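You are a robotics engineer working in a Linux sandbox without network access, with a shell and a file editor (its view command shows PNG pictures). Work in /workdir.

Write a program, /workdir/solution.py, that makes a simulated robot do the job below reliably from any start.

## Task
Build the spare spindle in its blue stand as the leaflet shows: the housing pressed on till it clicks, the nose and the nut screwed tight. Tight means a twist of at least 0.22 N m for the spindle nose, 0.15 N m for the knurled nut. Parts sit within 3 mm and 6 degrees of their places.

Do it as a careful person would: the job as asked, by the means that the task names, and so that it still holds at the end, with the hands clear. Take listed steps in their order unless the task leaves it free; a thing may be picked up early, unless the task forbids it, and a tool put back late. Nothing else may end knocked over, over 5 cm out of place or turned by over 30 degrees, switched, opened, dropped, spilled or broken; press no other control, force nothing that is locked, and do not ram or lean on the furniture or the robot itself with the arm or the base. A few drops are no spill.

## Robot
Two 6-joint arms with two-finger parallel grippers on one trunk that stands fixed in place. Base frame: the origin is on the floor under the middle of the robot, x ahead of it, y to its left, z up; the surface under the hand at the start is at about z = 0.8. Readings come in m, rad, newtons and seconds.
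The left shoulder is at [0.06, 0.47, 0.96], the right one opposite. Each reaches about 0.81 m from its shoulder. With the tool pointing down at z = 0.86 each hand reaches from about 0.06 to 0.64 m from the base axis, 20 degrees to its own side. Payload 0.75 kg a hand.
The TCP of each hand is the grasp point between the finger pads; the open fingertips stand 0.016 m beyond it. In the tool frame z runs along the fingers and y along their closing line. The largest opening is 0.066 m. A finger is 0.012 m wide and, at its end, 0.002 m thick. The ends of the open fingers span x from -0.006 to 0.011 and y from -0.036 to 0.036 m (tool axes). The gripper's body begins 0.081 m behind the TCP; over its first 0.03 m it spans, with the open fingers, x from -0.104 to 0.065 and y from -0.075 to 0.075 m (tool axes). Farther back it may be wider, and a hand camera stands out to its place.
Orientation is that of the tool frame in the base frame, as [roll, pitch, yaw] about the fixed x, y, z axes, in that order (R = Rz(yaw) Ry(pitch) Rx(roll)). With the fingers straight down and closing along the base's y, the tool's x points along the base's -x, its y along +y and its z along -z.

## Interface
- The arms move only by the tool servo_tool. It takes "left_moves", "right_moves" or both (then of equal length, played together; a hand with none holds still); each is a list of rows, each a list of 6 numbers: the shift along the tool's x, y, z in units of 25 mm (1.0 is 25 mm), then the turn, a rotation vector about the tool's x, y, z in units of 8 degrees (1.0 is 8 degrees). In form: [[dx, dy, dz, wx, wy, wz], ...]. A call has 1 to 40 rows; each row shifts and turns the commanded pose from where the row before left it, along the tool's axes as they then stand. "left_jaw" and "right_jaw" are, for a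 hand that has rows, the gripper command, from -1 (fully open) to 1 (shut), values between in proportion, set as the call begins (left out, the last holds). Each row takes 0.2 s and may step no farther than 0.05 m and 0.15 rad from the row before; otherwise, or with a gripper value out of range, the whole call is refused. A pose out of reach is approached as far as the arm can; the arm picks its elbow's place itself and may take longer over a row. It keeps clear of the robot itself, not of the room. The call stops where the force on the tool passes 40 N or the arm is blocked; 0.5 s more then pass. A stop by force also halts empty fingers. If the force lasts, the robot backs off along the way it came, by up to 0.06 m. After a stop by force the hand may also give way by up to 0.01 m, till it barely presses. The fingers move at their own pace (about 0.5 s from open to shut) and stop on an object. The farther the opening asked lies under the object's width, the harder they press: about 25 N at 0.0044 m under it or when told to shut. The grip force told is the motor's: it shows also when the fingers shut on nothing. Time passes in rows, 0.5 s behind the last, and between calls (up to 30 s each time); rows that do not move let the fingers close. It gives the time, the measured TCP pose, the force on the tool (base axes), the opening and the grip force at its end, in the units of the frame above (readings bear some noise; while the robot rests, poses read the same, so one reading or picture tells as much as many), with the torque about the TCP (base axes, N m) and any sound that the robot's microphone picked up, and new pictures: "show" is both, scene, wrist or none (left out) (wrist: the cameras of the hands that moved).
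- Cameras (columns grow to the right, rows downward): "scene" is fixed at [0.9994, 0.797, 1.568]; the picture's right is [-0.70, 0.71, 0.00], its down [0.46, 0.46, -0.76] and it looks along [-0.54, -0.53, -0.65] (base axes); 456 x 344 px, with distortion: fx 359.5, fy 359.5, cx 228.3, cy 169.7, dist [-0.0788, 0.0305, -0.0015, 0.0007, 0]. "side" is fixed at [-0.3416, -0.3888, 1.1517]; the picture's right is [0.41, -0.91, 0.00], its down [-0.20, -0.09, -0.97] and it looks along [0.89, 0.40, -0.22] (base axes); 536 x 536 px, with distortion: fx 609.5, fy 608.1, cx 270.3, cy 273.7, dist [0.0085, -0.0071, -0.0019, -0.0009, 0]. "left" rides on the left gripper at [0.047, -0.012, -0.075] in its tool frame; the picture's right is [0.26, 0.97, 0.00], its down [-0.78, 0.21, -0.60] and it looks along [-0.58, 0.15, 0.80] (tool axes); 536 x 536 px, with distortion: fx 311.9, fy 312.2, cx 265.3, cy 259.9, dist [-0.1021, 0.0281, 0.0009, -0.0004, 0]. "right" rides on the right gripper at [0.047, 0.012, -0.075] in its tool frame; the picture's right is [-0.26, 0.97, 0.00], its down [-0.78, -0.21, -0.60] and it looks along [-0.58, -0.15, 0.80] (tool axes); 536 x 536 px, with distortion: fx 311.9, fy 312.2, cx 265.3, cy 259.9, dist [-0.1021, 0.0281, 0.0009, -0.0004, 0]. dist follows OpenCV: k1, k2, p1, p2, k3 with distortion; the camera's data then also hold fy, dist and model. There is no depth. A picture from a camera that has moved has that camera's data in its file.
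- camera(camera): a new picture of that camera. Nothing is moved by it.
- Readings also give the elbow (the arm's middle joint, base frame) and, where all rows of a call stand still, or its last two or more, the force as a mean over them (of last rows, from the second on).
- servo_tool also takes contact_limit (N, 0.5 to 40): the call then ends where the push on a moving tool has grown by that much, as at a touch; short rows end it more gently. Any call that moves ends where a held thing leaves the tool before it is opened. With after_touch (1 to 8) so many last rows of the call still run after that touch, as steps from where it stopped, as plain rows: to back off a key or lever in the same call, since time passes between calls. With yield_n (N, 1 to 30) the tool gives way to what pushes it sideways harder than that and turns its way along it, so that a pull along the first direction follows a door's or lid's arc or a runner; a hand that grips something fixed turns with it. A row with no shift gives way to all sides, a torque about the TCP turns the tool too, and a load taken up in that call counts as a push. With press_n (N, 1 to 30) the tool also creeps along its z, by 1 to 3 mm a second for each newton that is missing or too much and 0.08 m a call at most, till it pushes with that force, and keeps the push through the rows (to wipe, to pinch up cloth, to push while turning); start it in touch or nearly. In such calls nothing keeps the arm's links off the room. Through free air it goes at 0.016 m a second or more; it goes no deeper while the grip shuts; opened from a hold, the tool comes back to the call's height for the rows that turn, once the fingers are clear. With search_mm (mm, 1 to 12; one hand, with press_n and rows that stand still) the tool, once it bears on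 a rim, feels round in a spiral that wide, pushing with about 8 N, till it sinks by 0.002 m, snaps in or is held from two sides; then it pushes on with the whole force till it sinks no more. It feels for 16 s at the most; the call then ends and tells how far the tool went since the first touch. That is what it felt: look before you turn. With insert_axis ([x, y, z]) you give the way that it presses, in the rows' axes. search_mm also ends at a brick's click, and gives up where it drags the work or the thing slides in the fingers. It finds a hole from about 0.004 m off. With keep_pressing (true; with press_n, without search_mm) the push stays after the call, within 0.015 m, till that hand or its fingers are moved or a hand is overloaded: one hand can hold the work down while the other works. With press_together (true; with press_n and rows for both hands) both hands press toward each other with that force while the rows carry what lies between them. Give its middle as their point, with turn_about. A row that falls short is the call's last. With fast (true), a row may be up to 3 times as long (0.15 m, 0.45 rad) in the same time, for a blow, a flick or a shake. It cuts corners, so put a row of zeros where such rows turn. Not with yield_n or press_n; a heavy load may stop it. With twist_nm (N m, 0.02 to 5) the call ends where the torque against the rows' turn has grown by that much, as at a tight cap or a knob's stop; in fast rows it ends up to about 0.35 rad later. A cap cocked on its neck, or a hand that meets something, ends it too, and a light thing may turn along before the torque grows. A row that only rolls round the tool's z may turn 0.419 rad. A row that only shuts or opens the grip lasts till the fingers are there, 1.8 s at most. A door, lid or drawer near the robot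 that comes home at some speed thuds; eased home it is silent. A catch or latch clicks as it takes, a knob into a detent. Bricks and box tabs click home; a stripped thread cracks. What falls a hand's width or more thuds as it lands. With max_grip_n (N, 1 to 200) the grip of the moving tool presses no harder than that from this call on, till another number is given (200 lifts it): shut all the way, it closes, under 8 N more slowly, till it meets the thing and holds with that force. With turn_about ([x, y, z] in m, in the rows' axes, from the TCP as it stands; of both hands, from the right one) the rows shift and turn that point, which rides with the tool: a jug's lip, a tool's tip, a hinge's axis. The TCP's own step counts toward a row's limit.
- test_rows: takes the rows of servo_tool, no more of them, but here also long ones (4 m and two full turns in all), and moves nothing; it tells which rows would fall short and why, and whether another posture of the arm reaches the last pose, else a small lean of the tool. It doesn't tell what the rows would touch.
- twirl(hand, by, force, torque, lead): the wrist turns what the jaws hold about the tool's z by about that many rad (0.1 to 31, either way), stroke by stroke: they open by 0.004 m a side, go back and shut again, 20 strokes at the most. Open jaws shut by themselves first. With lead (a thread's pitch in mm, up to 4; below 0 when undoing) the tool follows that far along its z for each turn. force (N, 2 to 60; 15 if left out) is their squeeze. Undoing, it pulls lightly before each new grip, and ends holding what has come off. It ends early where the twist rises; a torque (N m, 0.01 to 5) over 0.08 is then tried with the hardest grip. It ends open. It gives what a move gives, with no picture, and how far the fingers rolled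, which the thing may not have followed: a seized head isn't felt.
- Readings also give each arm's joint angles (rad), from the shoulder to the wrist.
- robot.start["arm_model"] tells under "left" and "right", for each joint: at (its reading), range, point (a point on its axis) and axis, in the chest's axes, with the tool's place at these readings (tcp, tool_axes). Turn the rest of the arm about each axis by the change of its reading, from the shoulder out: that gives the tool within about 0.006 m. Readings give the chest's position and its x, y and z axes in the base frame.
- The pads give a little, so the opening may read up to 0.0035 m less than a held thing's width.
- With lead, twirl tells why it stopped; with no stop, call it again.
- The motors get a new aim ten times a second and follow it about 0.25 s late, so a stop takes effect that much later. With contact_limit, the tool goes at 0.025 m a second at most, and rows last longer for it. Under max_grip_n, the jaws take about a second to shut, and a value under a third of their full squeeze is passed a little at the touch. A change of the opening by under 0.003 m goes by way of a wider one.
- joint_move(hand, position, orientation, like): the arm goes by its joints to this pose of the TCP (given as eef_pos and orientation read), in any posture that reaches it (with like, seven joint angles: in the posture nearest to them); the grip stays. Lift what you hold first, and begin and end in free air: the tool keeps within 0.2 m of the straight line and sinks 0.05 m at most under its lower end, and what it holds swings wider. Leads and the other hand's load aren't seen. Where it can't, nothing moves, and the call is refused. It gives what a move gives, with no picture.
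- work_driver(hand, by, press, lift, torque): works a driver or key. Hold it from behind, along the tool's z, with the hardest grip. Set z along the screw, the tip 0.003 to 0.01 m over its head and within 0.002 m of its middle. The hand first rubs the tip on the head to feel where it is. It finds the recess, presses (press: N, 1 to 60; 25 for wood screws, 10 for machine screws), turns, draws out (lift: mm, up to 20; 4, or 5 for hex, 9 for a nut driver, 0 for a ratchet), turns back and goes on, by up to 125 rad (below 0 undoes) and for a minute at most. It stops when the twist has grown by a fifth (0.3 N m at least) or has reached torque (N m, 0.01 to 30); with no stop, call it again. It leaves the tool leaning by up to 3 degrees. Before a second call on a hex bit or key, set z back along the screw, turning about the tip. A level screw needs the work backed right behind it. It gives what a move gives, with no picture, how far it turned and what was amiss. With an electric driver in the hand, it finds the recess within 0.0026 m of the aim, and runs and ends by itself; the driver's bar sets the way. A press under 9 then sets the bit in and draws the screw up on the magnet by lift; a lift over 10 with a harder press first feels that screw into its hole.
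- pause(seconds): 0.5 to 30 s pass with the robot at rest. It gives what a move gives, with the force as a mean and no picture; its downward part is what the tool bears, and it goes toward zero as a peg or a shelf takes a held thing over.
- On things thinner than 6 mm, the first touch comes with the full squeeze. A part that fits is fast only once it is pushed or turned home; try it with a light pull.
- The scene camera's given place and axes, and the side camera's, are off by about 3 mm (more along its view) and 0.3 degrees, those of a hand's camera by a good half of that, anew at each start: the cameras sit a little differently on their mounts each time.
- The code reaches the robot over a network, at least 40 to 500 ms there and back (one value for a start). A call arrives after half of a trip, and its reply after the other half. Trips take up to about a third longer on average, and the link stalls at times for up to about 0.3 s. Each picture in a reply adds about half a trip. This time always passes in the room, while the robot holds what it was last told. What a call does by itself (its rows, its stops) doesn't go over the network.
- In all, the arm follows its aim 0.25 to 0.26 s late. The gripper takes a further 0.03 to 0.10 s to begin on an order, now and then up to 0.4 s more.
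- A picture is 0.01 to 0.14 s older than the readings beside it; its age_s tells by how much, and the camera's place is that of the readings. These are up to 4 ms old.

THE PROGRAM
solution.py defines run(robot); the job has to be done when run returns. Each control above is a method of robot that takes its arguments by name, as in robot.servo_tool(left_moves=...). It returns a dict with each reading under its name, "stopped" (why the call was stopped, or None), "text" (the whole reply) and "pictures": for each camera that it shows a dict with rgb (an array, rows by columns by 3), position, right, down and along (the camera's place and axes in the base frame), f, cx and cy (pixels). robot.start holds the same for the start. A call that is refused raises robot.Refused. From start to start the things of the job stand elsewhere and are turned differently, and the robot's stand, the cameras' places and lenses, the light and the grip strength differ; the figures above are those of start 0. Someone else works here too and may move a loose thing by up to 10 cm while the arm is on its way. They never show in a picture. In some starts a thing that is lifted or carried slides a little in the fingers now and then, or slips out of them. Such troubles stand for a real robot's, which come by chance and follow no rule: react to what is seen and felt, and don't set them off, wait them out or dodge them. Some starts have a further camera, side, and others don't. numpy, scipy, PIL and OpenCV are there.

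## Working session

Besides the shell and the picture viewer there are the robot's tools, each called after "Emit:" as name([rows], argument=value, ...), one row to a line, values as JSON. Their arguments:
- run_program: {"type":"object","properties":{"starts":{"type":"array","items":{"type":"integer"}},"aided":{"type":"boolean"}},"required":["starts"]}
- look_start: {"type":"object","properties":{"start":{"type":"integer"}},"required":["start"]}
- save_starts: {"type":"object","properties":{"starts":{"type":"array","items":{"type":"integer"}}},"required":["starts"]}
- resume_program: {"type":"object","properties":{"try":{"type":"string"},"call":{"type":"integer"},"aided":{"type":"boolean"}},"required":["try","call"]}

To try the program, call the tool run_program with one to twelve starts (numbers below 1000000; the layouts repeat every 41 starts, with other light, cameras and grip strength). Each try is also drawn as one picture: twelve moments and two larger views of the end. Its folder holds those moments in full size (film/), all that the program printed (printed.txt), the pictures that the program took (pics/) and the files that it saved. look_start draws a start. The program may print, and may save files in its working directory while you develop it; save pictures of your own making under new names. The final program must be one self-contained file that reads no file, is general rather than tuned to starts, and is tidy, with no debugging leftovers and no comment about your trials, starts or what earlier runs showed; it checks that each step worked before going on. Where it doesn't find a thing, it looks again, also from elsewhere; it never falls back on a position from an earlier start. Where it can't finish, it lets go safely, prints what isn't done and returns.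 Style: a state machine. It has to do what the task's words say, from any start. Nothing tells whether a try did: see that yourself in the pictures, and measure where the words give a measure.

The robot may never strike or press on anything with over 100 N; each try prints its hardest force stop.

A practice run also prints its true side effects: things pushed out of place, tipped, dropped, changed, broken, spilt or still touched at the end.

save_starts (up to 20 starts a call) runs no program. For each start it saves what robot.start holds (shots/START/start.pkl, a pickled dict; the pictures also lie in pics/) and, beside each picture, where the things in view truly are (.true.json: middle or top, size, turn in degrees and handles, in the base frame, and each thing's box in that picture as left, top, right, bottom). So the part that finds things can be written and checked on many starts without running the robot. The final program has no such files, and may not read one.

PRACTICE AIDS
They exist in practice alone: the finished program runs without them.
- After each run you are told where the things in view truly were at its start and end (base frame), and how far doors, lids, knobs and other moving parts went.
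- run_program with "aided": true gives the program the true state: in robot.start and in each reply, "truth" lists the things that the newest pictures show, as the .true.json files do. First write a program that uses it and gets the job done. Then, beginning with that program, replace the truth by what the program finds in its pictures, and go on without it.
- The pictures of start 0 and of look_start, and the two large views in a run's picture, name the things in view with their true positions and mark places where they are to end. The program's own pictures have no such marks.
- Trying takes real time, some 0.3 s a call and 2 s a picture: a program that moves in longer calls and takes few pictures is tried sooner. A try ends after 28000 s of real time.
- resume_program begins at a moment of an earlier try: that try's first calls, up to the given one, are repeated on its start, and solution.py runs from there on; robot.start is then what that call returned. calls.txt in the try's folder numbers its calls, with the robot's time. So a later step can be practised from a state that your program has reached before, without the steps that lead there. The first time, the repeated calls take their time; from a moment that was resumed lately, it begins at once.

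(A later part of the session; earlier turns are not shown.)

```bash
cd /workdir; cut -c1-200 runs/044_start85/notes.txt | sed 's/pinch//' | awk 'NR<16 || NR>60' | head -150
```

```text
[586] screwing left 46.0 10.090199464086291 -87.4098005359137 [-0.02  0.98  0.17]
[590] #1 look_at_spindle<take<run<_run_code<_run_module_as_main [ 0.3 -0.  45. ] tilt [0. 0.] guide [  0.6  -0.4 117. ] [0. 0.] housing:23/0.38 r:0.60,1.7mm
[592] #2 look_at_spindle<take<run<_run_code<_run_module_as_main [ 0.3 -0.  45. ] tilt [0. 0.] guide [  0.6  -0.4 117. ] [0. 0.] housing:12/0.54 r:0.62,0.2mm
[593] hold right open 47.9  [  1.   -2.6 165. ] F [-6.9 -4.9  0.6]
[594] hold right open 47.9  [  0.8   1.2 164.4] F [-6.3 -5.2  1.7]
[596] hold right open 18.9  [  1.2   1.7 163.6] F [ 8.3  5.6 -1.1]
[597] hold right open 18.8  [  1.1   0.9 163.8] F [2.  1.4 5.2]
[599] hold right open 14.1  [  0.4   1.4 164.4] F [-6.4 -4.1 -0.1]
[601] #3 look_at_spindle<reach<run<_run_code<_run_module_as_main [ 0.3 -0.  45. ] tilt [0. 0.] guide [  0.6  -0.4 117. ] [0. 0.]  l:0.65,1.6mm
[603] #4 look_at_spindle<reach<run<_run_code<_run_module_as_main [ 0.3 -0.  45. ] tilt [0. 0.] guide [  0.6  -0.4 117. ] [0. 0.]  l:0.62,0.4mm
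[604] there left open 41.7  [  1.5  -0.2 186.8] F [-3.9  4.4 -0.8]
[608] regrip left open 23.3  [  1.   -2.4 187.2] F [-6.  11.  -0.9] True
[609] turn left open 23.6  [  0.6  -0.8 187. ] F [ 3.5 -5.4  3.4] -12 -0.06 0.035 0.0141 [  2.2   0.3 164.2] True rotor y-153 z29  ring y52 z145 d nut y160 z178
[610] turn left open 23.6  [  0.7  -0.3 187. ] F [ 2.4 -4.5  3. ] -35 -0.047 -0.036 0.0141 [  2.3   0.3 164.2] True rotor y-153 z29  ring y52 z145 d nut y138 z178
[611] turn left open 23.6  [  2.   -0.2 186.7] F [-9.2  6.4  2.2] -57 0.139 0.04 0.0141 [  3.3  -0.4 164.4] True rotor y-153 z29  ring y52 z145 d nut y117 z178
[673] turn left open 23.2  [  1.6   0.5 188.9] F [ 6.1 -7.3  3.1] -12 -0.126 0.017 0.0141 [  1.3   1.9 164.5] True rotor y-153 z29  ring y53 z145 d nut y94 z176
[674] turn left open 23.2  [  1.6   0.1 188.6] F [ 4.8 -5.3  3.6] -35 0.06 -0.019 0.0141 [  1.6   1.7 164.4] True rotor y-153 z29  ring y53 z145 d nut y71 z176
[675] turn left open 23.2  [  1.7  -0.1 188.3] F [-7.   5.2  2.4] -57 -0.003 -0.036 0.0141 [  2.    1.4 164.5] True rotor y-153 z29  ring y53 z145 d nut y49 z176
[676] turn left open 23.2  [  1.5   0.3 188.4] F [-6.1  1.1  3.2] -80 0.013 0.04 0.0141 [  1.7   1.7 164.5] True rotor y-153 z29  ring y53 z145 d nut y26 z176
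[677] turn left open 23.2  [  1.4   0.6 188.5] F [-5.1  0.3  3. ] -87 0.013 0.009 0.0141 [  1.4   1.8 164.4] True rotor y-153 z29  ring y53 z145 d nut y19 z176
[680] regrip left open 23.9  [  1.    0.4 187.7] F [-0.2  0.4  0.7] True
[681] turn left open 23.7  [  1.4   0.1 187.8] F [ 4.9 -7.4  3.3] -12 -0.038 0.03 0.0141 [  1.8   1.7 164.6] True rotor y-154 z29  ring y53 z145 d nut y-5 z176
[682] turn left open 23.7  [  1.2   0.3 187.8] F [ 4.1 -4.9  2.4] -35 0.082 0.076 0.0141 [  2.    1.5 164.5] True rotor y-154 z29  ring y53 z145 d nut y-29 z176
[683] turn left open 23.4  [  2.1  -0.5 187.5] F [-9.   5.4  2.4] -57 0.062 -0.058 0.0141 [  2.5   0.7 164.4] True rotor y-154 z29  ring y53 z145 d nut y-54 z176
[684] turn left open 23.3  [  1.3   0.7 187.4] F [-5.5  1.5  2.3] -80 0.095 -0.02 0.0141 [  1.7   1.5 164.3] True rotor y-154 z29  ring y53 z145 d nut y-78 z176
[685] turn left open 23.3  [  1.6   0.8 187.4] F [-7.3  1.8  3.3] -87 0.043 -0.031 0.0141 [  1.6   1.5 164.3] True rotor y-154 z29  ring y53 z145 d nut y-85 z176
[688] regrip left open 23.9  [  2.3   0.4 187.8] F [-6.5  8.6  0. ] True
[689] turn left open 24.0  [  2.1   0.2 187.7] F [ 5.4 -7.1  2.7] -12 -0.07 0.01 0.0141 [  1.4   1.7 164.4] True rotor y-154 z29  ring y53 z145 d nut y-108 z176
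[690] turn left open 24.0  [  2.    0.1 187.9] F [ 4.4 -5.7  2.6] -35 -0.033 0.023 0.0141 [  1.7   1.5 164.4] True rotor y-154 z29  ring y53 z145 d nut y-131 z175
[691] turn left open 24.0  [  1.9  -0.4 187.7] F [-7.4  5.   3. ] -57 -0.122 -0.051 0.0141 [  2.    1.2 164.4] True rotor y-154 z29  ring y53 z145 d nut y-155 z175
[692] turn left open 24.0  [  1.7  -0.2 187.5] F [-6.6  1.5  3.2] -80 0.061 0.016 0.0141 [  1.6   1.5 164.4] True rotor y-154 z29  ring y53 z145 d nut y-178 z175
[693] turn left open 24.0  [  1.5   0.2 187.6] F [-6.   0.6  3.2] -87 -0.042 -0.009 0.0141 [  1.5   1.7 164.4] True rotor y-154 z29  ring y53 z145 d nut y175 z175
[696] regrip left open 24.0  [  1.9   0.4 187.4] F [-5.8  8.8 -0.2] True
[697] turn left open 24.0  [  1.9   0.3 187.3] F [ 5.3 -6.7  3.1] -12 0.003 0.056 0.0141 [  1.5   1.7 164.4] True rotor y-154 z29  ring y53 z145 d nut y153 z175
[698] turn left open 24.0  [  1.6   0.3 187.2] F [ 4.2 -5.2  2.7] -35 -0.051 -0.011 0.0141 [  1.4   1.7 164.4] True rotor y-154 z29  ring y53 z145 d nut y130 z175
[699] turn left open 24.0  [  1.4   0.1 187.1] F [-6.   1.4  2. ] -57 0.023 -0.035 0.0141 [  1.7   1.5 164.4] True rotor y-154 z29  ring y53 z145 d nut y107 z175
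[700] turn left open 24.0  [  1.2   0.7 187.1] F [-6.3  0.6  0.6] -80 -0.121 -0.034 0.0141 [  1.5   1.7 164.4] True rotor y-154 z29  ring y53 z145 d nut y84 z175
[701] turn left open 24.0  [  1.1   0.7 187.1] F [-5.6 -0.1  1.9] -87 -0.147 -0.0 0.0141 [  1.3   1.9 164.3] True rotor y-154 z29  ring y53 z145 d nut y77 z175
[704] regrip left open 23.4  [  1.5   0.6 188.7] F [-4.   7.3  0.9] True
[705] turn left open 23.4  [  1.7   0.5 188.5] F [ 4.2 -7.2  4.1] -12 -0.07 0.034 0.0141 [  1.5   1.6 164.4] True rotor y-154 z29  ring y53 z145 d nut y57 z175
[706] turn left open 23.4  [  1.9   0.2 188.3] F [ 3.9 -5.2  4.1] -35 -0.127 -0.033 0.0141 [  1.9   1.4 164.4] True rotor y-154 z29  ring y53 z145 d nut y35 z175
[707] turn left open 23.2  [  2.    0.2 188.1] F [-6.9  3.9  1.5] -57 -0.086 -0.054 0.0141 [  1.9   1.2 164.4] True rotor y-154 z29  ring y53 z145 d nut y12 z175
[708] turn left open 23.2  [  1.4   0.7 188.2] F [-5.9  1.2  3.4] -80 0.008 -0.02 0.0141 [  1.5   1.6 164.4] True rotor y-154 z29  ring y53 z145 d nut y-10 z175
[709] turn left open 23.2  [  1.1   0.5 188.2] F [-5.2  0.9  3.4] -87 -0.012 -0.025 0.0141 [  1.4   1.8 164.4] True rotor y-154 z29  ring y53 z145 d nut y-18 z175
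[712] regrip left open 23.5  [  1.4   0.5 188.4] F [-5.8  8.6 -0.4] True
[713] turn left open 23.5  [  1.7   0.2 188.3] F [ 3.7 -6.8  2.4] -12 -0.084 0.014 0.0141 [  1.9   1.4 164.4] True rotor y-154 z29  ring y53 z145 d nut y-41 z175
[714] turn left open 23.5  [  2.1   0.2 188.3] F [ 2.  -5.   3.3] -35 -0.038 0.007 0.0141 [  2.1   1.1 164.4] True rotor y-154 z29  ring y53 z145 d nut y-65 z175
[715] turn left open 23.5  [  2.1  -0.4 187.9] F [-9.   5.1  2.9] -50 0.005 -0.067 0.0141 [  2.5   1.  164.4] True rotor y-154 z29  ring y53 z145 d nut y-82 z175
[716] turn left open 23.6  [  2.2  -0.4 187.8] F [-7.5  4.5  1.8] -65 0.124 0.033 0.0141 [  2.2   1.2 164.5] True rotor y-154 z29  ring y53 z145 d nut y-98 z175
[717] turn left open 23.6  [  1.6   0.3 188.1] F [-6.8  1.4  3.3] -80 0.014 -0.04 0.0141 [  2.    1.5 164.7] True rotor y-154 z29  ring y53 z145 d nut y-114 z175
[718] turn left open 23.6  [  1.7   0.4 188.1] F [-6.2  2.   3. ] -87 -0.008 -0.036 0.0141 [  1.8   1.6 164.7] True rotor y-154 z29  ring y53 z145 d nut y-121 z174
[721] regrip left open 24.0  [  2.1   0.3 187.4] F [-5.8  7.5  0.5] True
[722] turn left open 24.0  [  1.8   0.6 187.3] F [ 6.4 -7.9  2.6] -5 -0.112 0.037 0.0141 [  1.8   1.7 164.7] True rotor y-154 z29  ring y53 z145 d nut y-137 z174
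[723] turn left open 24.0  [  1.6   0.5 187.1] F [ 4.1 -5.9  1.5] -20 0.026 0.029 0.0141 [  1.7   1.7 164.7] True rotor y-154 z29  ring y53 z145 d nut y-152 z174
[724] turn left open 24.0  [  1.9   0.3 187.3] F [ 5.2 -5.   2.7] -35 0.047 0.025 0.0141 [  1.9   1.5 164.7] True rotor y-154 z29  ring y53 z145 d nut y-168 z174
[725] turn left open 24.0  [  1.6   0.3 186.9] F [-7.2  5.   2.1] -50 0.097 0.006 0.0141 [  1.9   1.6 164.7] True rotor y-154 z29  ring y53 z145 d nut y177 z174
[726] turn left open 24.0  [  2.1  -0.2 187.1] F [-5.   3.7  1.8] -65 0.043 0.04 0.0141 [  2.2   1.2 164.7] True rotor y-154 z29  ring y53 z145 d nut y161 z174
[727] turn left open 24.0  [  1.4   1.  187. ] F [-6.3  1.3  2.4] -80 0.272 0.201 0.0141 [  1.8   1.6 164.7] True rotor y-159 z29  ring y53 z145 d nut y147 z174
[728] turn left open 24.0  [  1.8   1.4 187.2] F [-6.8  1.3  2.6] -87 0.171 0.146 0.0142 [  2.    1.4 164.8] True rotor y-166 z29  ring y53 z145 d nut y139 z174
[731] regrip left open 24.1  [  2.2   0.5 188. ] F [-6.3  8.6  0.1] True
[732] turn left open 23.1  [  2.    0.8 187.5] F [ 5.1 -7.3  3.4] -5 -0.069 -0.019 0.0141 [  1.9   1.5 164.8] True rotor y-169 z29  ring y53 z145 d nut y136 z174
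[733] turn left open 23.3  [  1.3   0.9 187.5] F [ 3.7 -6.2  3.6] -20 0.066 0.074 0.0141 [  1.5   1.8 164.9] True rotor y179 z29  ring y53 z145 d nut y124 z174
[734] turn left open 23.2  [  1.6   0.6 187.5] F [ 3.6 -5.4  2.4] -35 0.123 0.089 0.0141 [  2.    1.4 164.9] True rotor y164 z29  ring y53 z145 d nut y109 z174
[735] turn left open 23.3  [  1.6   0.3 187.4] F [-6.6  4.8  1.5] -50 0.199 0.088 0.0142 [  2.1   1.4 164.8] True rotor y150 z29  ring y53 z145 d nut y94 z174
[736] turn left open 23.2  [  1.5   0.3 187.5] F [-6.1  3.3  2.3] -65 0.077 0.082 0.0143 [  2.    1.5 164.9] True rotor y135 z29  ring y52 z145 d nut y79 z174
[737] turn left open 23.2  [  1.4   1.2 187.6] F [-6.6  1.8  1.6] -80 0.258 0.14 0.0145 [  1.7   1.7 164.9] True rotor y120 z29  ring y52 z145 d nut y64 z174
[738] turn left open 23.2  [  1.6   1.4 187.4] F [-7.1  1.8  2.8] -87 0.21 0.152 0.0145 [  1.8   1.8 165. ] True rotor y114 z29  ring y52 z145 d nut y57 z174
[741] regrip left open 23.6  [  1.7   0.5 188.5] F [-4.8  6.7 -0.3] True
[742] turn left open 23.7  [  1.8   1.  188.4] F [ 4.3 -7.1  4.1] -5 0.034 0.111 0.0144 [  1.8   1.6 165. ] True rotor y100 z29  ring y52 z145 d nut y43 z174
[743] turn left open 23.7  [  2.1   0.9 188.7] F [ 3.3 -4.4  3. ] -20 0.146 0.14 0.0144 [  2.4   1.2 165.1] True rotor y86 z29  ring y52 z145 d nut y28 z174
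[744] turn left open 23.7  [  2.1  -0.2 188.6] F [ 2.8 -4.2  3.5] -35 0.117 0.062 0.0143 [  2.4   1.2 165. ] True rotor y70 z29  ring y52 z145 d nut y13 z174
[745] turn left open 23.7  [  2.6  -0.9 188.1] F [-8.2  4.9  3.3] -50 0.096 0.073 0.0144 [  2.6   0.8 164.9] True rotor y55 z29  ring y52 z145 d nut y-3 z174
[746] turn left open 23.7  [  2.   -0.3 188.4] F [-7.9  4.4  3.2] -65 0.29 0.14 0.0144 [  2.3   1.  164.8] True rotor y41 z29  ring y52 z145 d nut y-18 z174
[747] turn left open 23.7  [  1.7   0.5 188.4] F [-7.2  1.5  3.2] -80 0.231 0.117 0.0145 [  2.1   1.4 165. ] True rotor y26 z29  ring y52 z145 d nut y-33 z174
[748] turn left open 23.7  [  2.    0.8 188.6] F [-7.   2.8  3.7] -87 0.222 0.087 0.0142 [  2.1   1.3 164.9] True rotor y19 z29  ring y51 z145 d nut y-40 z174
[751] regrip left open 24.0  [  2.6   0.3 187.7] F [-1.   1.6  1.3] True
[752] turn left open 23.0  [  1.6   0.9 187.2] F [ 4.6 -6.9  2. ] -5 0.103 0.114 0.0141 [  1.7   1.6 165.1] True rotor y17 z29  ring y51 z145 d nut y-42 z174
[753] turn left open 23.0  [  1.8   0.6 187.3] F [ 3.3 -5.3  2.3] -20 0.132 0.101 0.0142 [  2.1   1.3 165.1] True rotor y4 z29  ring y51 z145 d nut y-56 z174
[754] turn left open 22.9  [  1.8   0.6 187.2] F [ 4.4 -4.4  2.9] -35 0.197 0.103 0.0143 [  2.    1.3 165.1] True rotor y-11 z29  ring y51 z145 d nut y-70 z174
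[755] turn left open 22.9  [  1.8  -0.3 187.1] F [-7.4  5.2  1.8] -50 0.077 0.06 0.0143 [  2.2   1.2 165. ] True rotor y-26 z29  ring y51 z145 d nut y-86 z174
[756] turn left open 22.9  [  1.5   0.1 187.2] F [-7.2  3.3  2. ] -65 0.2 0.085 0.0143 [  2.    1.4 165.1] True rotor y-41 z29  ring y51 z145 d nut y-101 z174
[757] turn left open 22.9  [  1.7   0.8 187.3] F [-7.1  1.3  2. ] -80 0.186 0.118 0.0142 [  2.    1.5 165.1] True rotor y-56 z29  ring y51 z145 d nut y-116 z174
[758] turn left open 22.9  [  1.8   1.3 187.1] F [-6.9  1.8  2.5] -87 0.215 0.172 0.0143 [  1.8   1.6 165.1] True rotor y-63 z29  ring y51 z145 d nut y-123 z174
[761] regrip left open 23.7  [  1.6   0.8 188.2] F [-3.8  6.7 -0.7] True
[762] turn left open 23.7  [  1.4   1.4 188.3] F [ 5.9 -7.1  3.4] -5 0.045 0.167 0.0143 [  1.7   1.9 165.4] True rotor y-77 z29  ring y51 z145 d nut y-138 z174
[763] turn left open 23.7  [  1.1   0.9 188.3] F [ 4.6 -6.6  2.4] -20 0.087 0.116 0.0142 [  1.4   2.1 165.4] True rotor y-92 z29  ring y51 z145 d nut y-152 z174
[764] turn left open 23.8  [  1.6   0.8 188.2] F [ 3.7 -6.   3.2] -35 0.195 0.065 0.0142 [  1.6   1.9 165.4] True rotor y-107 z29  ring y51 z145 d nut y-168 z174
[765] turn left open 23.8  [  1.3   0.3 187.9] F [-6.3  2.6  2.5] -50 0.162 0.095 0.0143 [  1.8   1.8 165.4] True rotor y-122 z29  ring y50 z145 d nut y177 z174
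[766] turn left open 23.8  [  1.4   0.6 188.1] F [-6.2  0.8  1.7] -65 0.3 0.12 0.0144 [  2.2   1.5 165.2] True rotor y-136 z29  ring y50 z145 d nut y162 z174
[767] turn left open 23.8  [  1.5   1.6 188.2] F [-5.9  0.9  2.4] -80 0.269 0.141 0.0146 [  1.9   1.7 165.2] True rotor y-151 z29  ring y50 z145 d nut y147 z174
[768] turn left open 23.8  [  1.9   1.5 188.4] F [-7.1  2.4  4.3] -87 0.176 0.154 0.0145 [  2.    1.7 165.2] True rotor y-158 z29  ring y50 z145 d nut y140 z174
[771] regrip left open 24.3  [  2.1   0.3 187.2] F [-5.2  8.3  0.4] True
[772] turn left open 23.2  [  1.3   0.8 186.6] F [ 5.1 -6.6  2.2] -5 0.067 0.148 0.0139 [  2.1   1.4 165.3] True rotor y-159 z29  ring y50 z145 d nut y138 z174
[773] turn left open 23.1  [  1.8   0.8 186.6] F [ 3.7 -6.1  2. ] -20 0.032 0.11 0.014 [  2.5   1.1 165.3] True rotor y-174 z29  ring y50 z145 d nut y124 z174
[774] turn left open 23.1  [  1.4   0.3 186.6] F [ 3.7 -5.7  2.9] -35 0.075 0.058 0.0141 [  2.3   1.3 165.3] True rotor y171 z29  ring y50 z145 d nut y109 z174
[775] turn left open 23.1  [  1.2   0.  186.4] F [-7.9  5.   0.8] -50 0.078 0.063 0.0141 [  2.2   1.4 165.3] True rotor y157 z29  ring y49 z145 d nut y94 z174
[776] turn left open 23.1  [  1.7   0.2 186.5] F [-7.7  3.7  0.9] -65 0.253 0.086 0.014 [  2.6   1.2 165.3] True rotor y142 z29  ring y49 z145 d nut y79 z174
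[777] turn left open 23.1  [  1.7   1.1 186.6] F [-6.9  2.1  1.7] -80 0.245 0.113 0.0141 [  2.2   1.5 165.3] True rotor y127 z29  ring y49 z145 d nut y64 z174
[778] turn left open 23.1  [  1.5   1.6 186.5] F [-7.2  2.   1.9] -87 0.24 0.146 0.0141 [  2.2   1.6 165.3] True rotor y120 z29  ring y49 z145 d nut y57 z174
[781] regrip left open 23.7  [  1.8   0.4 187.3] F [-4.4  8.3  0.2] True
[782] turn left open 23.7  [  2.3   1.1 187.4] F [ 4.9 -6.8  3.5] -5 0.129 0.202 0.014 [  2.6   1.  165.5] True rotor y106 z29  ring y49 z145 d nut y43 z174
[783] turn left open 23.7  [  2.4   0.6 187.4] F [ 2.6 -6.2  1.9] -20 0.135 0.157 0.0141 [  2.7   0.9 165.6] True rotor y91 z29  ring y49 z145 d nut y28 z174
[784] turn left open 23.7  [  2.3   0.2 187.3] F [ 3.  -4.8  2.2] -35 0.138 0.064 0.014 [  2.7   0.9 165.6] True rotor y76 z29  ring y49 z145 d nut y12 z174
[785] turn left open 23.8  [  2.2  -1.  187.2] F [-7.5  4.7  1.8] -50 0.103 0.123 0.0141 [  2.7   0.8 165.7] True rotor y61 z29  ring y49 z145 d nut y-3 z174
[786] turn left open 23.8  [  1.9  -0.1 187.2] F [-8.   4.9  3.5] -65 0.142 0.047 0.0142 [  2.5   1.2 165.6] True rotor y46 z29  ring y49 z145 d nut y-18 z174
[787] turn left open 23.8  [  2.    0.9 187.3] F [-7.6  2.6  2.4] -80 0.18 0.077 0.0141 [  2.2   1.4 165.6] True rotor y31 z29  ring y49 z145 d nut y-33 z174
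[788] turn left open 23.8  [  2.2   1.1 187.4] F [-8.2  1.7  2.6] -87 0.241 0.165 0.0141 [  2.3   1.4 165.6] True rotor y24 z29  ring y49 z145 d nut y-40 z174
[791] regrip left open 24.0  [  2.1   0.2 188.5] F [-0.9  1.6  1.1] True
[792] turn left open 23.2  [  2.2   0.9 188.2] F [ 5.3 -7.   2.8] -5 0.151 0.187 0.014 [  1.7   1.6 165.7] True rotor y24 z29  ring y49 z145 d nut y-41 z174
[793] turn left open 23.1  [  1.8   0.2 188.4] F [ 4.1 -6.4  3.3] -20 0.029 0.075 0.0141 [  1.7   1.6 165.7] True rotor y10 z29  ring y49 z145 d nut y-55 z174
[794] turn left open 23.1  [  1.9  -0.1 188.2] F [ 4.1 -5.9  2.5] -35 0.141 0.098 0.0141 [  1.8   1.6 165.7] True rotor y-6 z29  ring y49 z145 d nut y-71 z174
[795] turn left open 23.1  [  1.9  -0.6 187.9] F [-8.2  4.8  2.6] -50 0.172 0.05 0.014 [  2.1   1.4 165.7] True rotor y-20 z29  ring y49 z145 d nut y-85 z174
[796] turn left open 23.1  [  2.   -0.5 188.2] F [-7.1  3.2  2.3] -65 0.143 0.091 0.0141 [  2.3   1.2 165.7] True rotor y-36 z29  ring y49 z145 d nut y-101 z174
[797] turn left open 23.1  [  1.8   0.7 188.2] F [-6.4  2.2  2.8] -80 0.206 0.168 0.0141 [  2.    1.5 165.7] True rotor y-50 z29  ring y49 z145 d nut y-116 z174
[798] turn left open 23.1  [  2.    1.  188.4] F [-6.8  2.6  4. ] -87 0.214 0.113 0.014 [  1.9   1.5 165.7] True rotor y-57 z29  ring y49 z145 d nut y-123 z174
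[801] regrip left open 23.8  [  2.    0.4 187.5] F [-6.6  9.3  0.2] True
[802] turn left open 23.8  [  1.7   1.4 187.7] F [ 6.2 -7.2  3.3] -5 0.061 0.194 0.014 [  2.    1.4 165.8] True rotor y-72 z29  ring y49 z145 d nut y-137 z174
[803] turn left open 23.8  [  1.6   1.2 187.6] F [ 4.  -5.2  2.2] -20 0.119 0.176 0.014 [  1.9   1.5 165.8] True rotor y-87 z29  ring y49 z145 d nut y-153 z174
[804] turn left open 23.8  [  1.5   0.9 187.7] F [ 3.7 -4.9  3. ] -35 0.169 0.116 0.0143 [  2.    1.3 165.9] True rotor y-102 z29  ring y49 z145 d nut y-168 z174
[805] turn left open 23.9  [  1.8   0.1 187.5] F [-7.3  4.7  1.9] -50 0.194 0.072 0.0143 [  2.2   1.2 165.9] True rotor y-117 z29  ring y49 z145 d nut y177 z174
[806] turn left open 23.9  [  1.5   0.6 187.7] F [-4.8  2.1  2. ] -65 0.122 0.075 0.0143 [  1.8   1.6 165.9] True rotor y-132 z29  ring y48 z145 d nut y162 z174
[807] turn left open 23.9  [  1.5   2.  187.5] F [-5.8  1.1  3.6] -80 0.254 0.131 0.0142 [  1.5   1.8 165.9] True rotor y-146 z29  ring y48 z145 d nut y147 z174
[808] turn left open 23.9  [  1.9   1.9 187.6] F [-7.7  2.7  2.1] -87 0.115 0.12 0.0143 [  1.7   1.7 165.9] True rotor y-154 z29  ring y48 z145 d nut y139 z174
[811] regrip left open 24.2  [  1.    0.6 188. ] F [-5.2  8.1  0. ] True
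[812] turn left open 23.1  [  2.3   0.8 187.5] F [ 5.7 -7.6  2.6] -5 0.045 0.139 0.0142 [  1.7   1.5 165.9] True rotor y-155 z29  ring y48 z145 d nut y138 z174
[813] turn left open 23.1  [  2.5   0.6 187.3] F [ 2.9 -5.9  2.4] -20 0.051 0.118 0.0143 [  2.1   1.2 166. ] True rotor y-169 z29  ring y48 z145 d nut y124 z174
[814] turn left open 23.1  [  2.1   0.4 187.4] F [ 4.1 -6.2  2.1] -35 0.072 0.095 0.0143 [  1.9   1.4 166. ] True rotor y176 z29  ring y47 z145 d nut y109 z174
[815] turn left open 23.1  [  2.2  -0.4 187.2] F [-7.6  5.4  3.6] -50 0.164 0.085 0.0142 [  2.2   1.2 166. ] True rotor y161 z29  ring y47 z145 d nut y94 z174
```

```bash
cd /workdir; cat src/70_skills.py src/68_looking.py src/30_kit.py
```

```text
# ---------------------------------------------------------------- taking and placing

class Grip:
    """A way to take a part: the arm, its heading and lean about the part's axis, and the play between the fingers."""

    def __init__(self, part, arm, heading, lean, play):
        self.part, self.arm, self.lean = part, arm, lean
        self.opening = min(FULL_OPENING, part.width + play)
        self.on_part = backed_off(leaning(UP * part.grip, heading, lean), -2.5 * MM * (abs(part.axis[2]) < 0.5))

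    def tool(self, height=0.0):
        """The tool's pose at a height on its way down, which runs in the plane of the fingers."""
        tool = self.part.pose @ self.on_part
        if height:
            way, across = self.arm.slant(self.arm.joints_for(tool), 0), tool[:3, 1]
            tool = shifted(tool, -height * (way - across * (way @ across)))
        return tool

    def gap(self, cell, cloud):
        """How far the hand keeps from the cloud on its way down, up to 3 mm; nought if the arm cannot go that way."""
        gap = 3 * MM
        for height in (0, 0.02, 0.06):
            q = self.arm.joints_for(self.tool(height))
            gap = min(gap, cell.clearance(self.arm, q, cloud, self.opening)) if self.arm.strain(q) < np.inf else 0
            if gap <= 0:
                break
        return gap


def best_placing(cell, arm, part, in_hand, poses):
    """The cheapest turn about the part's axis at which the arm can hold it in each of the poses: (cost, turn)."""
    cloud, options = cell.cloud(arm, [part], cell.other(arm).parked), []
    for turn in np.arange(36) * 10 * DEG:
        tools = [pose @ frame(about_z(turn)) @ inverse(in_hand) for pose in poses]
        options.append((max(arm.strain(arm.backward(inverse(arm.base) @ tool)) for tool in tools), turn, tools))
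    for cost, turn, tools in sorted(options, key=lambda option: option[0])[:12]:
        joints = [arm.joints_for(tool) for tool in tools] if cost < np.inf else [None]
        if all(arm.strain(q) < np.inf and cell.clearance(arm, q, cloud, part.width + 4 * MM, False) > 0 for q in joints):
            return cost, turn
    return np.inf, None


def awkwardness(up):
    """The cost of the hand's lean, from the upward direction in its frame. Best is a fair lean with the camera low."""
    return ((np.arctan2(abs(up[0]), -up[2]) / DEG - 38) / 28) ** 2 + 1.5 * (up[0] > 0.2) + 3 * up[1] ** 2


def onto_spindle(cell, arm, part, in_hand, detour):
    """The cost of bringing a part that is held so onto the spindle, and its turn there.

    There is no turn if it is cheaper to set the part down first, with that cost for the detour.
    """
    cost, turn = best_placing(cell, arm, part, in_hand, [frame(None, UP * z) for z in (part.landing + 2 * MM, part.entry + 0.03)])
    cost += awkwardness(in_hand[:3, 2])
    by_mat = detour + onto_mat(cell, arm, part, in_hand)[0] if cost > detour else np.inf
    return (by_mat, None) if by_mat < cost else (cost, turn)


def onto_mat(cell, arm, part, in_hand):
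    """The cost of setting a part that is held so on a free spot of the mat, and its pose there.

    It should stand upright, unless it is slender; else it should lie with its top toward the arm.
    """
    spots = np.mgrid[-0.09:0.1:0.015, -0.25:0.26:0.015, 0:1].reshape(3, -1).T
    room = cdist(spots[:, :2], cell.cloud(arm, [part], cell.other(arm).parked)[:, :2]).min(1) - part.shape.reach
    spots = spots[np.argsort(np.linalg.norm(spots - (-0.05, 0.13 * arm.sign, 0), axis=1) - 10 * np.minimum(room, 0.04))]
    for cost, veer in enumerate((None, 0, 45, -45, 90, -90, 135, -135, 180)):
        for spot in spots[:12:4] if cost or not part.holders else ():
            pose = frame(None, spot)
            if cost:
                turn = about_z(arm.heading(spot) + veer * DEG) @ about_y(-np.pi / 2)
                pose = frame(turn, spot + UP * part.shape.radius - turn @ part.shape.middle)
            strain, turn = best_placing(cell, arm, part, in_hand, [pose, shifted(pose, UP * 0.06)])
            if turn is not None:
                return 0.5 * (cost + strain), pose @ frame(about_z(turn))
    return np.inf, None


def plan_grip(cell, part, detour):
    """The cheapest grip with which one arm can take the part and bring it on; None if there is none."""
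    options, onward, faces = [], {}, [part.pose]
    if part.name in TWO_FACED and part.axis[2] < 0.5:
        faces.append(part.pose @ frame(about_y(np.pi), 2 * part.shape.middle))
    leans = np.concatenate([np.arange(20, 160, 7.5), -np.arange(20, 160, 7.5)]) * DEG
    for face, heading, lean in itertools.product(faces, np.arange(0, 360, 10) * DEG, leans):
        tool = face @ leaning(UP * part.grip, heading, lean)
        for arm in cell.arms if tool[2, 2] < -0.3 else ():
            strain = max(arm.strain(arm.backward(inverse(arm.base) @ shifted(tool, UP * z))) for z in (0, 0.06))
            options.append((strain + awkwardness(tool[2, :3]), arm, face, heading, lean))
    clouds = {arm: cell.cloud(arm, [part], cell.other(arm).parked) + (0, 0, 0, MM) for arm in cell.arms}
    least, best, best_face = np.inf, None, part.pose
    for cost, arm, part.pose, heading, lean in sorted(options, key=lambda option: option[0]):
        for play, risk in ((14 * MM, 0), (9 * MM, 1), (5 * MM, 3)):
            if cost + risk + onward.get((arm, lean), 0) < least:
                grip = Grip(part, arm, heading, lean, play)
                gap = grip.gap(cell, clouds[arm])
                if gap > 0:
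                    if (arm, lean) not in onward:
                        onward[arm, lean] = onto_spindle(cell, arm, part, inverse(grip.on_part), detour)[0]
                    total = cost + risk + onward[arm, lean] + 2 * (1 - gap / (3 * MM))
                    if total < least:
                        least, best, best_face = total, grip, part.pose
    part.pose = best_face
    note("plan", part.name, round(least, 2), *([best.arm.side, round(best.lean / DEG), round(best.opening * 1e3)] if best else []))
    return best


def take(cell, grip):
    """Comes down on the part and shuts the fingers. Tells if the part was still there, and is held."""
    arm, part = grip.arm, grip.part

    def step(height, turn=(0, 0, 0)):
        cell.nudge(arm, PINCH, apply(grip.tool(height), PINCH), turn)
        note("step", height * 1e3, (apply(arm.tool, PINCH) - apply(grip.tool(height), PINCH)) * 1e3, arm.force)

    arm.jaw = grip.opening
    over = min(apply(part.pose, part.shape.cloud)[:, 2].max() - apply(grip.tool(), PINCH)[2], 25 * MM)
    cell.come_down(arm, grip.tool(over + 28 * MM))
    if not examine(cell, [arm], part, resting_doubt(part.pose, 2 * MM, 3 * DEG)):
        return False
    step(over + 12 * MM, twist_between(arm.tool, grip.tool())[3:])
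    step(min(over + 3 * MM, 12 * MM))
    if not examine(cell, [arm], part, resting_doubt(part.pose, MM, 2 * DEG)):
        return False
    step(3 * MM)
    step(0.3 * MM)
    cell.set_jaw(arm, 0, max_grip_n=200)
    note("gripped", arm)
    if not -3.2 * MM < arm.opening - part.width < 2 * MM:
        return False
    arm.held, arm.in_hand = part, inverse(arm.tool) @ part.pose
    return True


def rise(cell, arm, by):
    cell.slide(arm, shifted(arm.tool, UP * by), pace=0.3)


def let_go(cell, arm, opening):
    """Opens the fingers without pressing, and draws them back and up."""
    cell.relax(arm)
    arm.held = None
    cell.set_jaw(arm, min(opening, FULL_OPENING))
    cell.slide(arm, shifted(arm.tool, -unit(arm.tool[:3, 2] * (1, 1, 0)) * 50 * MM + UP * 45 * MM), pace=0.4)


def draw_back(cell, arm, opening, by):
    """Opens the fingers without pressing, and draws them straight back."""
    cell.relax(arm)
    cell.set_jaw(arm, min(opening, FULL_OPENING), max_grip_n=200)
    cell.slide(arm, backed_off(arm.tool, by), pace=0.4)


def guide_of(cell, part):
    return cell.parts.get(GUIDES.get(part.name, "rotor"))


def centre_line(cell, part, z):
    """The point at that height of the line along which a part goes in."""
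    guide = guide_of(cell, part)
    if guide is None:
        return UP * z
    if guide.name == "rotor":
        return guide.place + guide.axis * (z - guide.place[2]) / guide.axis[2]
    return np.append(guide.middle[:2], z)


def on_spindle(part):
    return np.hypot(*part.place[:2]) < 15 * MM and part.place[2] < part.entry + 12 * MM


def astray(cell, part, way, by, tilt):
    """Tells if the part tilts, or is off the way that leads to the mouth of its seat."""
    miss = part.place - centre_line(cell, part, part.entry)
    return np.linalg.norm(miss + way * miss[2]) > by or angle_between(part.axis, UP) > tilt


def glide_in(cell, arm, eyes, way):
    """Brings the held part's foot down onto the mouth of its seat. Tells if the pictures showed it there."""
    part = arm.held

    def goal(height):
        return centre_line(cell, part, part.entry) - way * height * MM

    def step(height):
        cell.nudge(arm, arm.in_hand[:3, 3], goal(height), cross(part.axis, UP) * (height > 5))
        note("glide", height, (part.place - goal(height)) * 1e3, part.axis[:2] / DEG)

    step(14)
    for _ in range(3):
        step(7.5)
        seen = examine(cell, eyes, part, spread(0.8 * MM, 1.2 * DEG), guide_of(cell, part))
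        if seen and not astray(cell, part, way, 3 * MM, 2.5 * DEG):
            break
    else:
        return False
    for height in (3.5, 1.5, 0.3):
        step(height)
    return True


def lower(cell, arm):
    """Lowers the held part along its line in short steps. Tells if it came to bear on something."""
    part, free_force, stalled = arm.held, arm.force[2], 0
    lightly = part.name in LIGHTLY
    line, floor = functools.partial(centre_line, cell, part), part.landing + 2 * MM * lightly
    for _ in range(45):
        z, before = part.place[2], arm.q
        if lightly and z < floor + 1.2 * MM:
            return False
        step = 2 * MM if z > part.entry - 4 * MM or stalled else np.clip((z - floor) / 1.5, 2 * MM, 12 * MM)
        gain = 0.5 * (z > floor + 2 * MM and not stalled)
        cell.nudge(arm, arm.in_hand[:3, 3], part.place + (line(z - step) - part.place) * (gain, gain, 1),
                   gain * cross(part.axis, UP), free=False)
        stalled = 0 if z - part.place[2] > 0.5 * step else stalled + 1
        note("lower", (part.place - line(part.place[2]))[:2] * 1e3, round(part.place[2] * 1e3, 1), part.axis[:2] / DEG, arm.force, cell.latched)
        if not stalled:
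            arm.learn_band(before)
        elif stalled > 6 or arm.force[2] - free_force > 2.5 and stalled >= 3 - (z < floor + 3 * MM) - lightly:
            break
    cell.relax(arm)
    return True


def draw_off(cell, arm):
    part = arm.held
    for _ in range(20):
        if part.place[2] < part.entry + 20 * MM:
            cell.nudge(arm, arm.in_hand[:3, 3], centre_line(cell, part, part.place[2] + 12 * MM), free=False)


def feel_in(cell, arm, press):
    """Lets the robot feel round for the way in, where a part has come to bear on a rim."""
    reply = cell.servo({arm: [[0.0] * 6] * 3}, press_n=press, search_mm=3, insert_axis=[float(v) for v in -arm.tool[2, :3]])
    note("feel", arm.held.place * 1e3, reply["stopped"])
    cell.relax(arm)


def press_till_click(cell, arm):
    """Presses the housing, which that hand grips, till its catch has taken. Tells if it has."""
    for force in (3, 5, 7, 10, 14, 18):
        if not cell.latched:
            cell.press(arm, force)
            note("press", arm, force, cell.latched)
            if cell.latched or force > 5:
                cell.relax(arm)
    return cell.latched


def find_on_spindle(cell, eyes, part, height):
    """Fits a part on the spindle, at the height where it belongs or else higher up. Tells if it was seen."""
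    for z in dict.fromkeys([height, part.seat, *np.arange(part.landing, part.entry + 4 * MM, 7 * MM)]) if eyes else ():
        part.pose = frame(None, centre_line(cell, part, z))
        if examine(cell, eyes, part, spread([MM, MM, 1.5 * MM], 1.5 * DEG)):
            return True
    part.pose = None
    return False


def put_down(cell, arm):
    """Sets the held part down on the mat."""
    part = arm.held
    pose = onto_mat(cell, arm, part, arm.in_hand)[1]
    if pose is None:
        raise Trouble(f"the {part.name} cannot be set down")
    cell.come_down(arm, shifted(pose, UP * 20 * MM) @ inverse(arm.in_hand))
    examine(cell, [arm], part, spread(1.5 * MM, 3 * DEG))
    for height in (10 * MM, 4 * MM, MM, -MM):
        cell.nudge(arm, arm.in_hand[:3, 3], pose[:3, 3] + UP * height, cross(part.axis, pose[:3, 2]) * (height > MM), height > 0)
    cell.relax(arm)
    arm.held = None
    cell.set_jaw(arm, min(part.width + 12 * MM, FULL_OPENING))
    rise(cell, arm, 60 * MM)
# ---------------------------------------------------------------- looking

# Where the left arm looks to survey the bench (the right one mirrors it): focus, slope, distance, turn of the heading.
SURVEY = [((-20, 90), 60, 300, 30), ((-120, 50), 50, 260, 35), ((-125, 230), 50, 260, 30),
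          ((-40, 300), 60, 270, 30), ((40, 230), 60, 270, -10), ((60, 40), 68, 270, 0)]
SEEN = 0.44    # share of a thing's edges that a picture has to show


def vantage(cell, arm, focus, slope, distance, aside=20 * DEG, turn=0):
    """Joints from which the arm's camera looks down that slope at the focus; None if there are none.

    `aside` is the line of sight's angle from the fingers: up to 24 degrees it passes ahead of them, beyond that between.
    """
    sight = unit(np.array([-np.sin(aside), 0.1 * arm.sign, np.cos(aside)]))
    heading, cloud, options = arm.heading(focus) + turn * arm.sign, cell.cloud(arm), []
    for veer, tilt, back in itertools.product(np.arange(-3, 4), (0, 1, -1, 2, 3), (0, 1, 2, 3)):
        axes = about_z(heading + veer * 15 * DEG) @ about_y(np.pi / 2 + slope - tilt * 8 * DEG + aside)
        tool = frame(axes, focus - axes @ (sight * (distance + back * 0.03) + arm.mount[:3, 3]))
        cost = 0.3 * veer ** 2 + 0.4 * tilt ** 2 + 0.7 * back ** 2 + arm.strain(arm.backward(inverse(arm.base) @ tool))
        options.append((cost, tool))
    for cost, tool in sorted(options, key=lambda option: option[0])[:60]:
        q = arm.joints_for(tool)
        if cost + arm.strain(q) < np.inf and cell.clearance(arm, q, cloud) > 15 * MM:
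            return q
    return None


def go_to_vantage(cell, arm, *where, **how):
    goal = vantage(cell, arm, *where, **how)
    path = None if goal is None else cell.way_to(arm, goal)
    if path:
        cell.drive(arm, path)
    return bool(path)


def sight(cell, arm):
    """A view of the bench whose camera pose the fixtures bear out, or None. It calibrates the arm, afresh if need be."""
    picture, trials = cell.pictures(arm)[arm.side], []
    before = arm.errors, arm.doubt, arm.seen_at, arm.calibrated
    if arm.calibrated:
        view = arm.view(picture)
        cell.calibrate({arm: view})
        trials.append((view.agreement + 0.08, view, (arm.errors, arm.doubt, arm.seen_at, True)))
    for _ in range(2):
        if trials and trials[-1][0] > 0.62:
            break
        arm.forget()
        view = arm.view(picture)
        match_board(view, cell.dice)
        support = cell.measure({arm: view}, widths=(5, 4, 3, 2, 1.3, 0.9, 0.7))
        count, share = support[view, cell.fixtures[3]]
        if count > 100 and share > 0.62:
            trials.append((view.agreement, view, (arm.errors, arm.doubt, arm.seen_at, True)))
    _, view, (arm.errors, arm.doubt, arm.seen_at, arm.calibrated) = max([(0.47, None, before)] + trials, key=lambda t: t[0])
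    return view


def sweep(cell, stray):
    """Views of the whole bench. With `stray`, they are taken from somewhat other places."""
    views = []
    for arm in cell.arms:
        cell.park(cell.other(arm))
        for (x, y), slope, distance, turn in SURVEY:
            dx, dy, steeper, veer = stray * cell.dice.uniform(-1, 1, 4)
            focus = np.array([x + 40 * dx, y * arm.sign + 50 * dy, 0]) * MM
            if go_to_vantage(cell, arm, focus, (slope + 10 * steeper) * DEG, distance * MM, 14 * DEG, (turn + 30 * veer) * DEG):
                views.append(sight(cell, arm))
    return [view for view in views if view]


def look_around(cell, place, distance):
    """Views of a place on the bench from two sides, by the nearer arm."""
    arm, views = min(cell.arms, key=lambda arm: np.linalg.norm(apply(arm.base, arm.shoulder) - place)), []
    cell.park(cell.other(arm))
    for slope, turn in ((58, 0), (50, 45)):
        if go_to_vantage(cell, arm, place, slope * DEG, distance, 16 * DEG, turn * DEG):
            views.append(sight(cell, arm))
    return [view for view in views if view]


def look_at_spindle(cell, arm):
    cell.calibrate(cell.views(arm), cell.spindle()[3:])


def examine(cell, arms, part, doubt, guide=None):
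    """Fits a part anew in the arms' pictures, and with it the seated part that guides it. Tells if it was seen."""
    views = cell.views(*arms)
    things, hand = [part] + [guide] * bool(guide), next((arm for arm in arms if arm.held is part), None)
    kept = [(item, dict(vars(item))) for item in things + list(arms) + list(views.values())]
    wide = np.sqrt(doubt[0, 0]) * 312 / np.linalg.norm(part.middle - views[arms[0]].eye)
    trials = []
    for attempt in range(3 if hand else 1):
        if attempt:
            slide = np.kron(np.eye(2), hand.tool[:3, :3])
            slide = slide @ spread(np.array([5, 0.7, 5]) * MM, np.array([2, 12, 2]) * DEG) @ slide.T
            shift_onto_edges(views.values(), part, slide, [cell.hiders(arm) for arm in views], cell.dice)
        part.doubt = doubt
        if guide:
            guide.doubt = spread([MM, MM, 0.3 * MM], 0.4 * DEG)
        support = cell.measure(views, things, [w for w in (9, 6.5, 4.5) if w < 1.5 * wide] + [3, 2, 1.3, 0.9, 0.7])
        counts, shares = np.array([support[view, part] for view in views.values()]).T
        for thing in things:
            thing.doubt = None
        trials.append((counts @ shares / (counts.sum() + 3) - 0.04 * bool(attempt), [(item, dict(vars(item))) for item, _ in kept]))
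        for item, state in kept:
            vars(item).update(state)
        if trials[-1][0] > SEEN + 0.1:
            break
    share, states = max(trials, key=lambda trial: trial[0])
    if share > SEEN:
        for item, state in states:
            vars(item).update(state)
    return share > SEEN
# ---------------------------------------------------------------- the kit

MAT_LEVEL = 0.81    # over the floor, roughly
TABLE, TABLE_EDGE = -10 * MM, -168 * MM
MAT_COLOUR = np.array([0.88, 1.0, 1.14])
STAND_TOP = 33 * MM
BOARD = Thing("board", box((-125, 135), (-280, 280), (-10, -2)), frame())

PROFILES = {
    "rear cover": [(5.1, 0), (25, 0), (26, 0.9), (26, 19), (21.8, 19), (21.8, 24.8), (20.6, 26), (14.2, 26), (13.2, 24.9),
                   (13.2, 20), (5.1, 20)],
    "small bearing": [(5.3, 0), (7.2, 0), (10.9, 0), (12.7, 0), (12.7, 12), (10.9, 12), (7.2, 12), (5.3, 12)],
    "rotor": [(0, 0), (4.8, 0), (4.8, 28), (7.7, 28), (7.7, 33), (14.5, 33), (14.5, 39.3), (14.5, 71.4), (14.5, 77.7),
              (12.3, 80), (9.9, 80), (9.9, 88), (7.2, 88), (7.2, 146.3), (7.2, 154.8), (5.3, 156), (5.3, 140), (0, 140)],
    "motor housing": [(22, 0), (26.1, 0), (26.1, 10.2), (26.1, 26.2), (26.1, 65), (23.8, 65), (23.8, 73.8), (23, 75),
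                      (20.3, 75), (20.3, 60), (16, 60), (16, 10), (22, 10)],
    "cooling fan": [(8, 0), (19, 0), (19, 10), (17.4, 10), (10.6, 10), (8.3, 10)],
    "large bearing": [(8, 0), (9.7, 0), (14, 0), (15.7, 0), (15.7, 13), (14, 13), (9.7, 13), (8, 13)],
    "spindle nose": [(24.5, 0), (27.6, 0), (27.6, 18.9), (20.1, 36), (8, 36), (8, 32), (24.5, 14)],
    "dust ring": [(7.7, 0), (14.1, 0), (14.1, 9), (8.5, 9), (7.7, 7.9)],
    "brass collet": [(3.2, 0), (3.9, 0), (5.2, 9.7), (5.9, 9.7), (5.9, 18), (3.9, 18), (3.2, 17)],
    "long trimming burr": [(0, 0), (2.3, 0), (2.8, 0.8), (2.8, 28.5), (4, 28.5), (4, 31.4), (3.4, 31.4), (3.4, 50), (0, 50)],
    "knurled nut": [(7.7, 0), (12.6, 0), (12.6, 18), (10.3, 22.6), (4.5, 22.6), (4.5, 18.5), (7.7, 18.5)],
}

# name: height of the grip on the part, height of its foot when it first meets its seat, and when it is home
PLACES = {
    "rear cover": (13, 33, 25),
    "small bearing": (9.5, 51, 45),
    "rotor": (66, 57, 29),
    "motor housing": (50, 185, 45),
    "cooling fan": (6, 185, 117),
    "large bearing": (8, 185, 127),
    "spindle nose": (11, 185, 110),
    "dust ring": (5.5, 185, 146),
    "brass collet": (15, 185, 175),
    "long trimming burr": (41, 193, 175),
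    "knurled nut": (11, 225, 174),
}

# name: colour, the faces of the profile that have it (all, if none are named), and the height at which it shows best
PAINTS = {
    "rear cover": ("dark", (), 14),
    "small bearing": ("red", (1, 5), 12),
    "rotor": ("dark", (6,), 10),
    "motor housing": ("blue", (2,), 14),
    "cooling fan": ("yellow", (), 7),
    "large bearing": ("blue", (1, 5), 13),
    "spindle nose": ("dark", (), 17),
    "dust ring": ("red", (), 6),
    "brass collet": ("yellow", (), 9),
    "long trimming burr": ("dark", (), 3),
    "knurled nut": ("dark", (), 11),
}
HOLDERS = {"rotor": [(80, 225, 2)], "long trimming burr": [(90, -220, 0), (20, -220, 0)]}
GUIDES = {"rear cover": None, "small bearing": "rear cover", "rotor": "small bearing", "long trimming burr": "brass collet"}
TWO_FACED = ("small bearing", "cooling fan", "large bearing", "dust ring")

# What is held against a thread, the twist that is asked, its length as an angle, the most steps to tighten it in,
# and the grip and the most push to turn it with.
Thread = collections.namedtuple("Thread", "body twist length steps squeeze push")
THREADS = {"spindle nose": Thread("motor housing", 0.22, 1250 * DEG, 16, 16, 2),
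           "knurled nut": Thread("rotor", 0.15, 1700 * DEG, 55, 200, 14)}
THREAD_LENGTH = 4 * MM
# name: the height at which it is held, and how deep between the fingers
HOLDS = {"motor housing": (80 * MM, 8 * MM), "rotor": (165.5 * MM, MM)}
# These come to rest on the housing, whose catch lets go under a firm push. They are let go just over their seats.
LIGHTLY = ("spindle nose", "dust ring")


class Part(Thing):
    def __init__(self, name):
        super().__init__(name, Lathe(PROFILES[name]))
        self.grip, self.entry, self.seat = np.array(PLACES[name]) * MM
        self.width = 2 * self.shape.radius_at(self.grip)
        self.colour, faces, level = PAINTS[name]
        self.painted, self.paint_level = faces or range(len(self.shape.start)), level * MM
        self.landing = self.seat + THREAD_LENGTH * (name in THREADS)
        self.holders = [frame(None, np.array(place) * MM) for place in HOLDERS.get(name, ())]
        self.sure = self.seated = False


def over_board(x, y, beyond):
    return (abs(x - 5 * MM) < 130 * MM + beyond) & (abs(y) < 280 * MM + beyond)


def fixtures():
    """What is fixed to the board."""
    def at(x, y):
        return frame(None, (x * MM, y * MM, 0))
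    return [Thing("board", Block(260, 560, -10, -0.5, 0.1), at(5, 0)),
            Thing("mat", Block(254, 554, -1, 0, 0.1), at(5, 0)),
            Thing("label", Block(13, 130, -1, 0.2, 0.1), at(-113, 0)),
            Thing("stand", Stand(), at(0, 0)),
            Thing("rotor block", Block(47, 47, 0, 30, 4.6), at(80, 225)),
            Thing("burr block", Block(103.5, 35, 0, 12, 4.7), at(55, -220))]


def furniture():
    """What stands around the board."""
    shelf = [(x, y, z) for x in (-120, 215) for y, z in ((-365, 365), (-365, 325), (-520, 225), (-520, 400))]
    easel = [(x, y, z) for y in (300, 770) for x, z in ((-110, -10), (10, 265), (40, 265), (130, -10))]
    return [Hull(shelf), Hull(easel), box((-175, 700), (-700, -490), (-10, 600)),
            box((170, 400), (-105, -70), (85, 135)), box((270, 400), (-125, -50), (-10, 135)),
            box((320, 650), (-300, 200), (-10, 280)), box((245, 345), (180, 600), (-10, 100)),
            box((-900, -180), (-900, 900), (-100, 25))]
```

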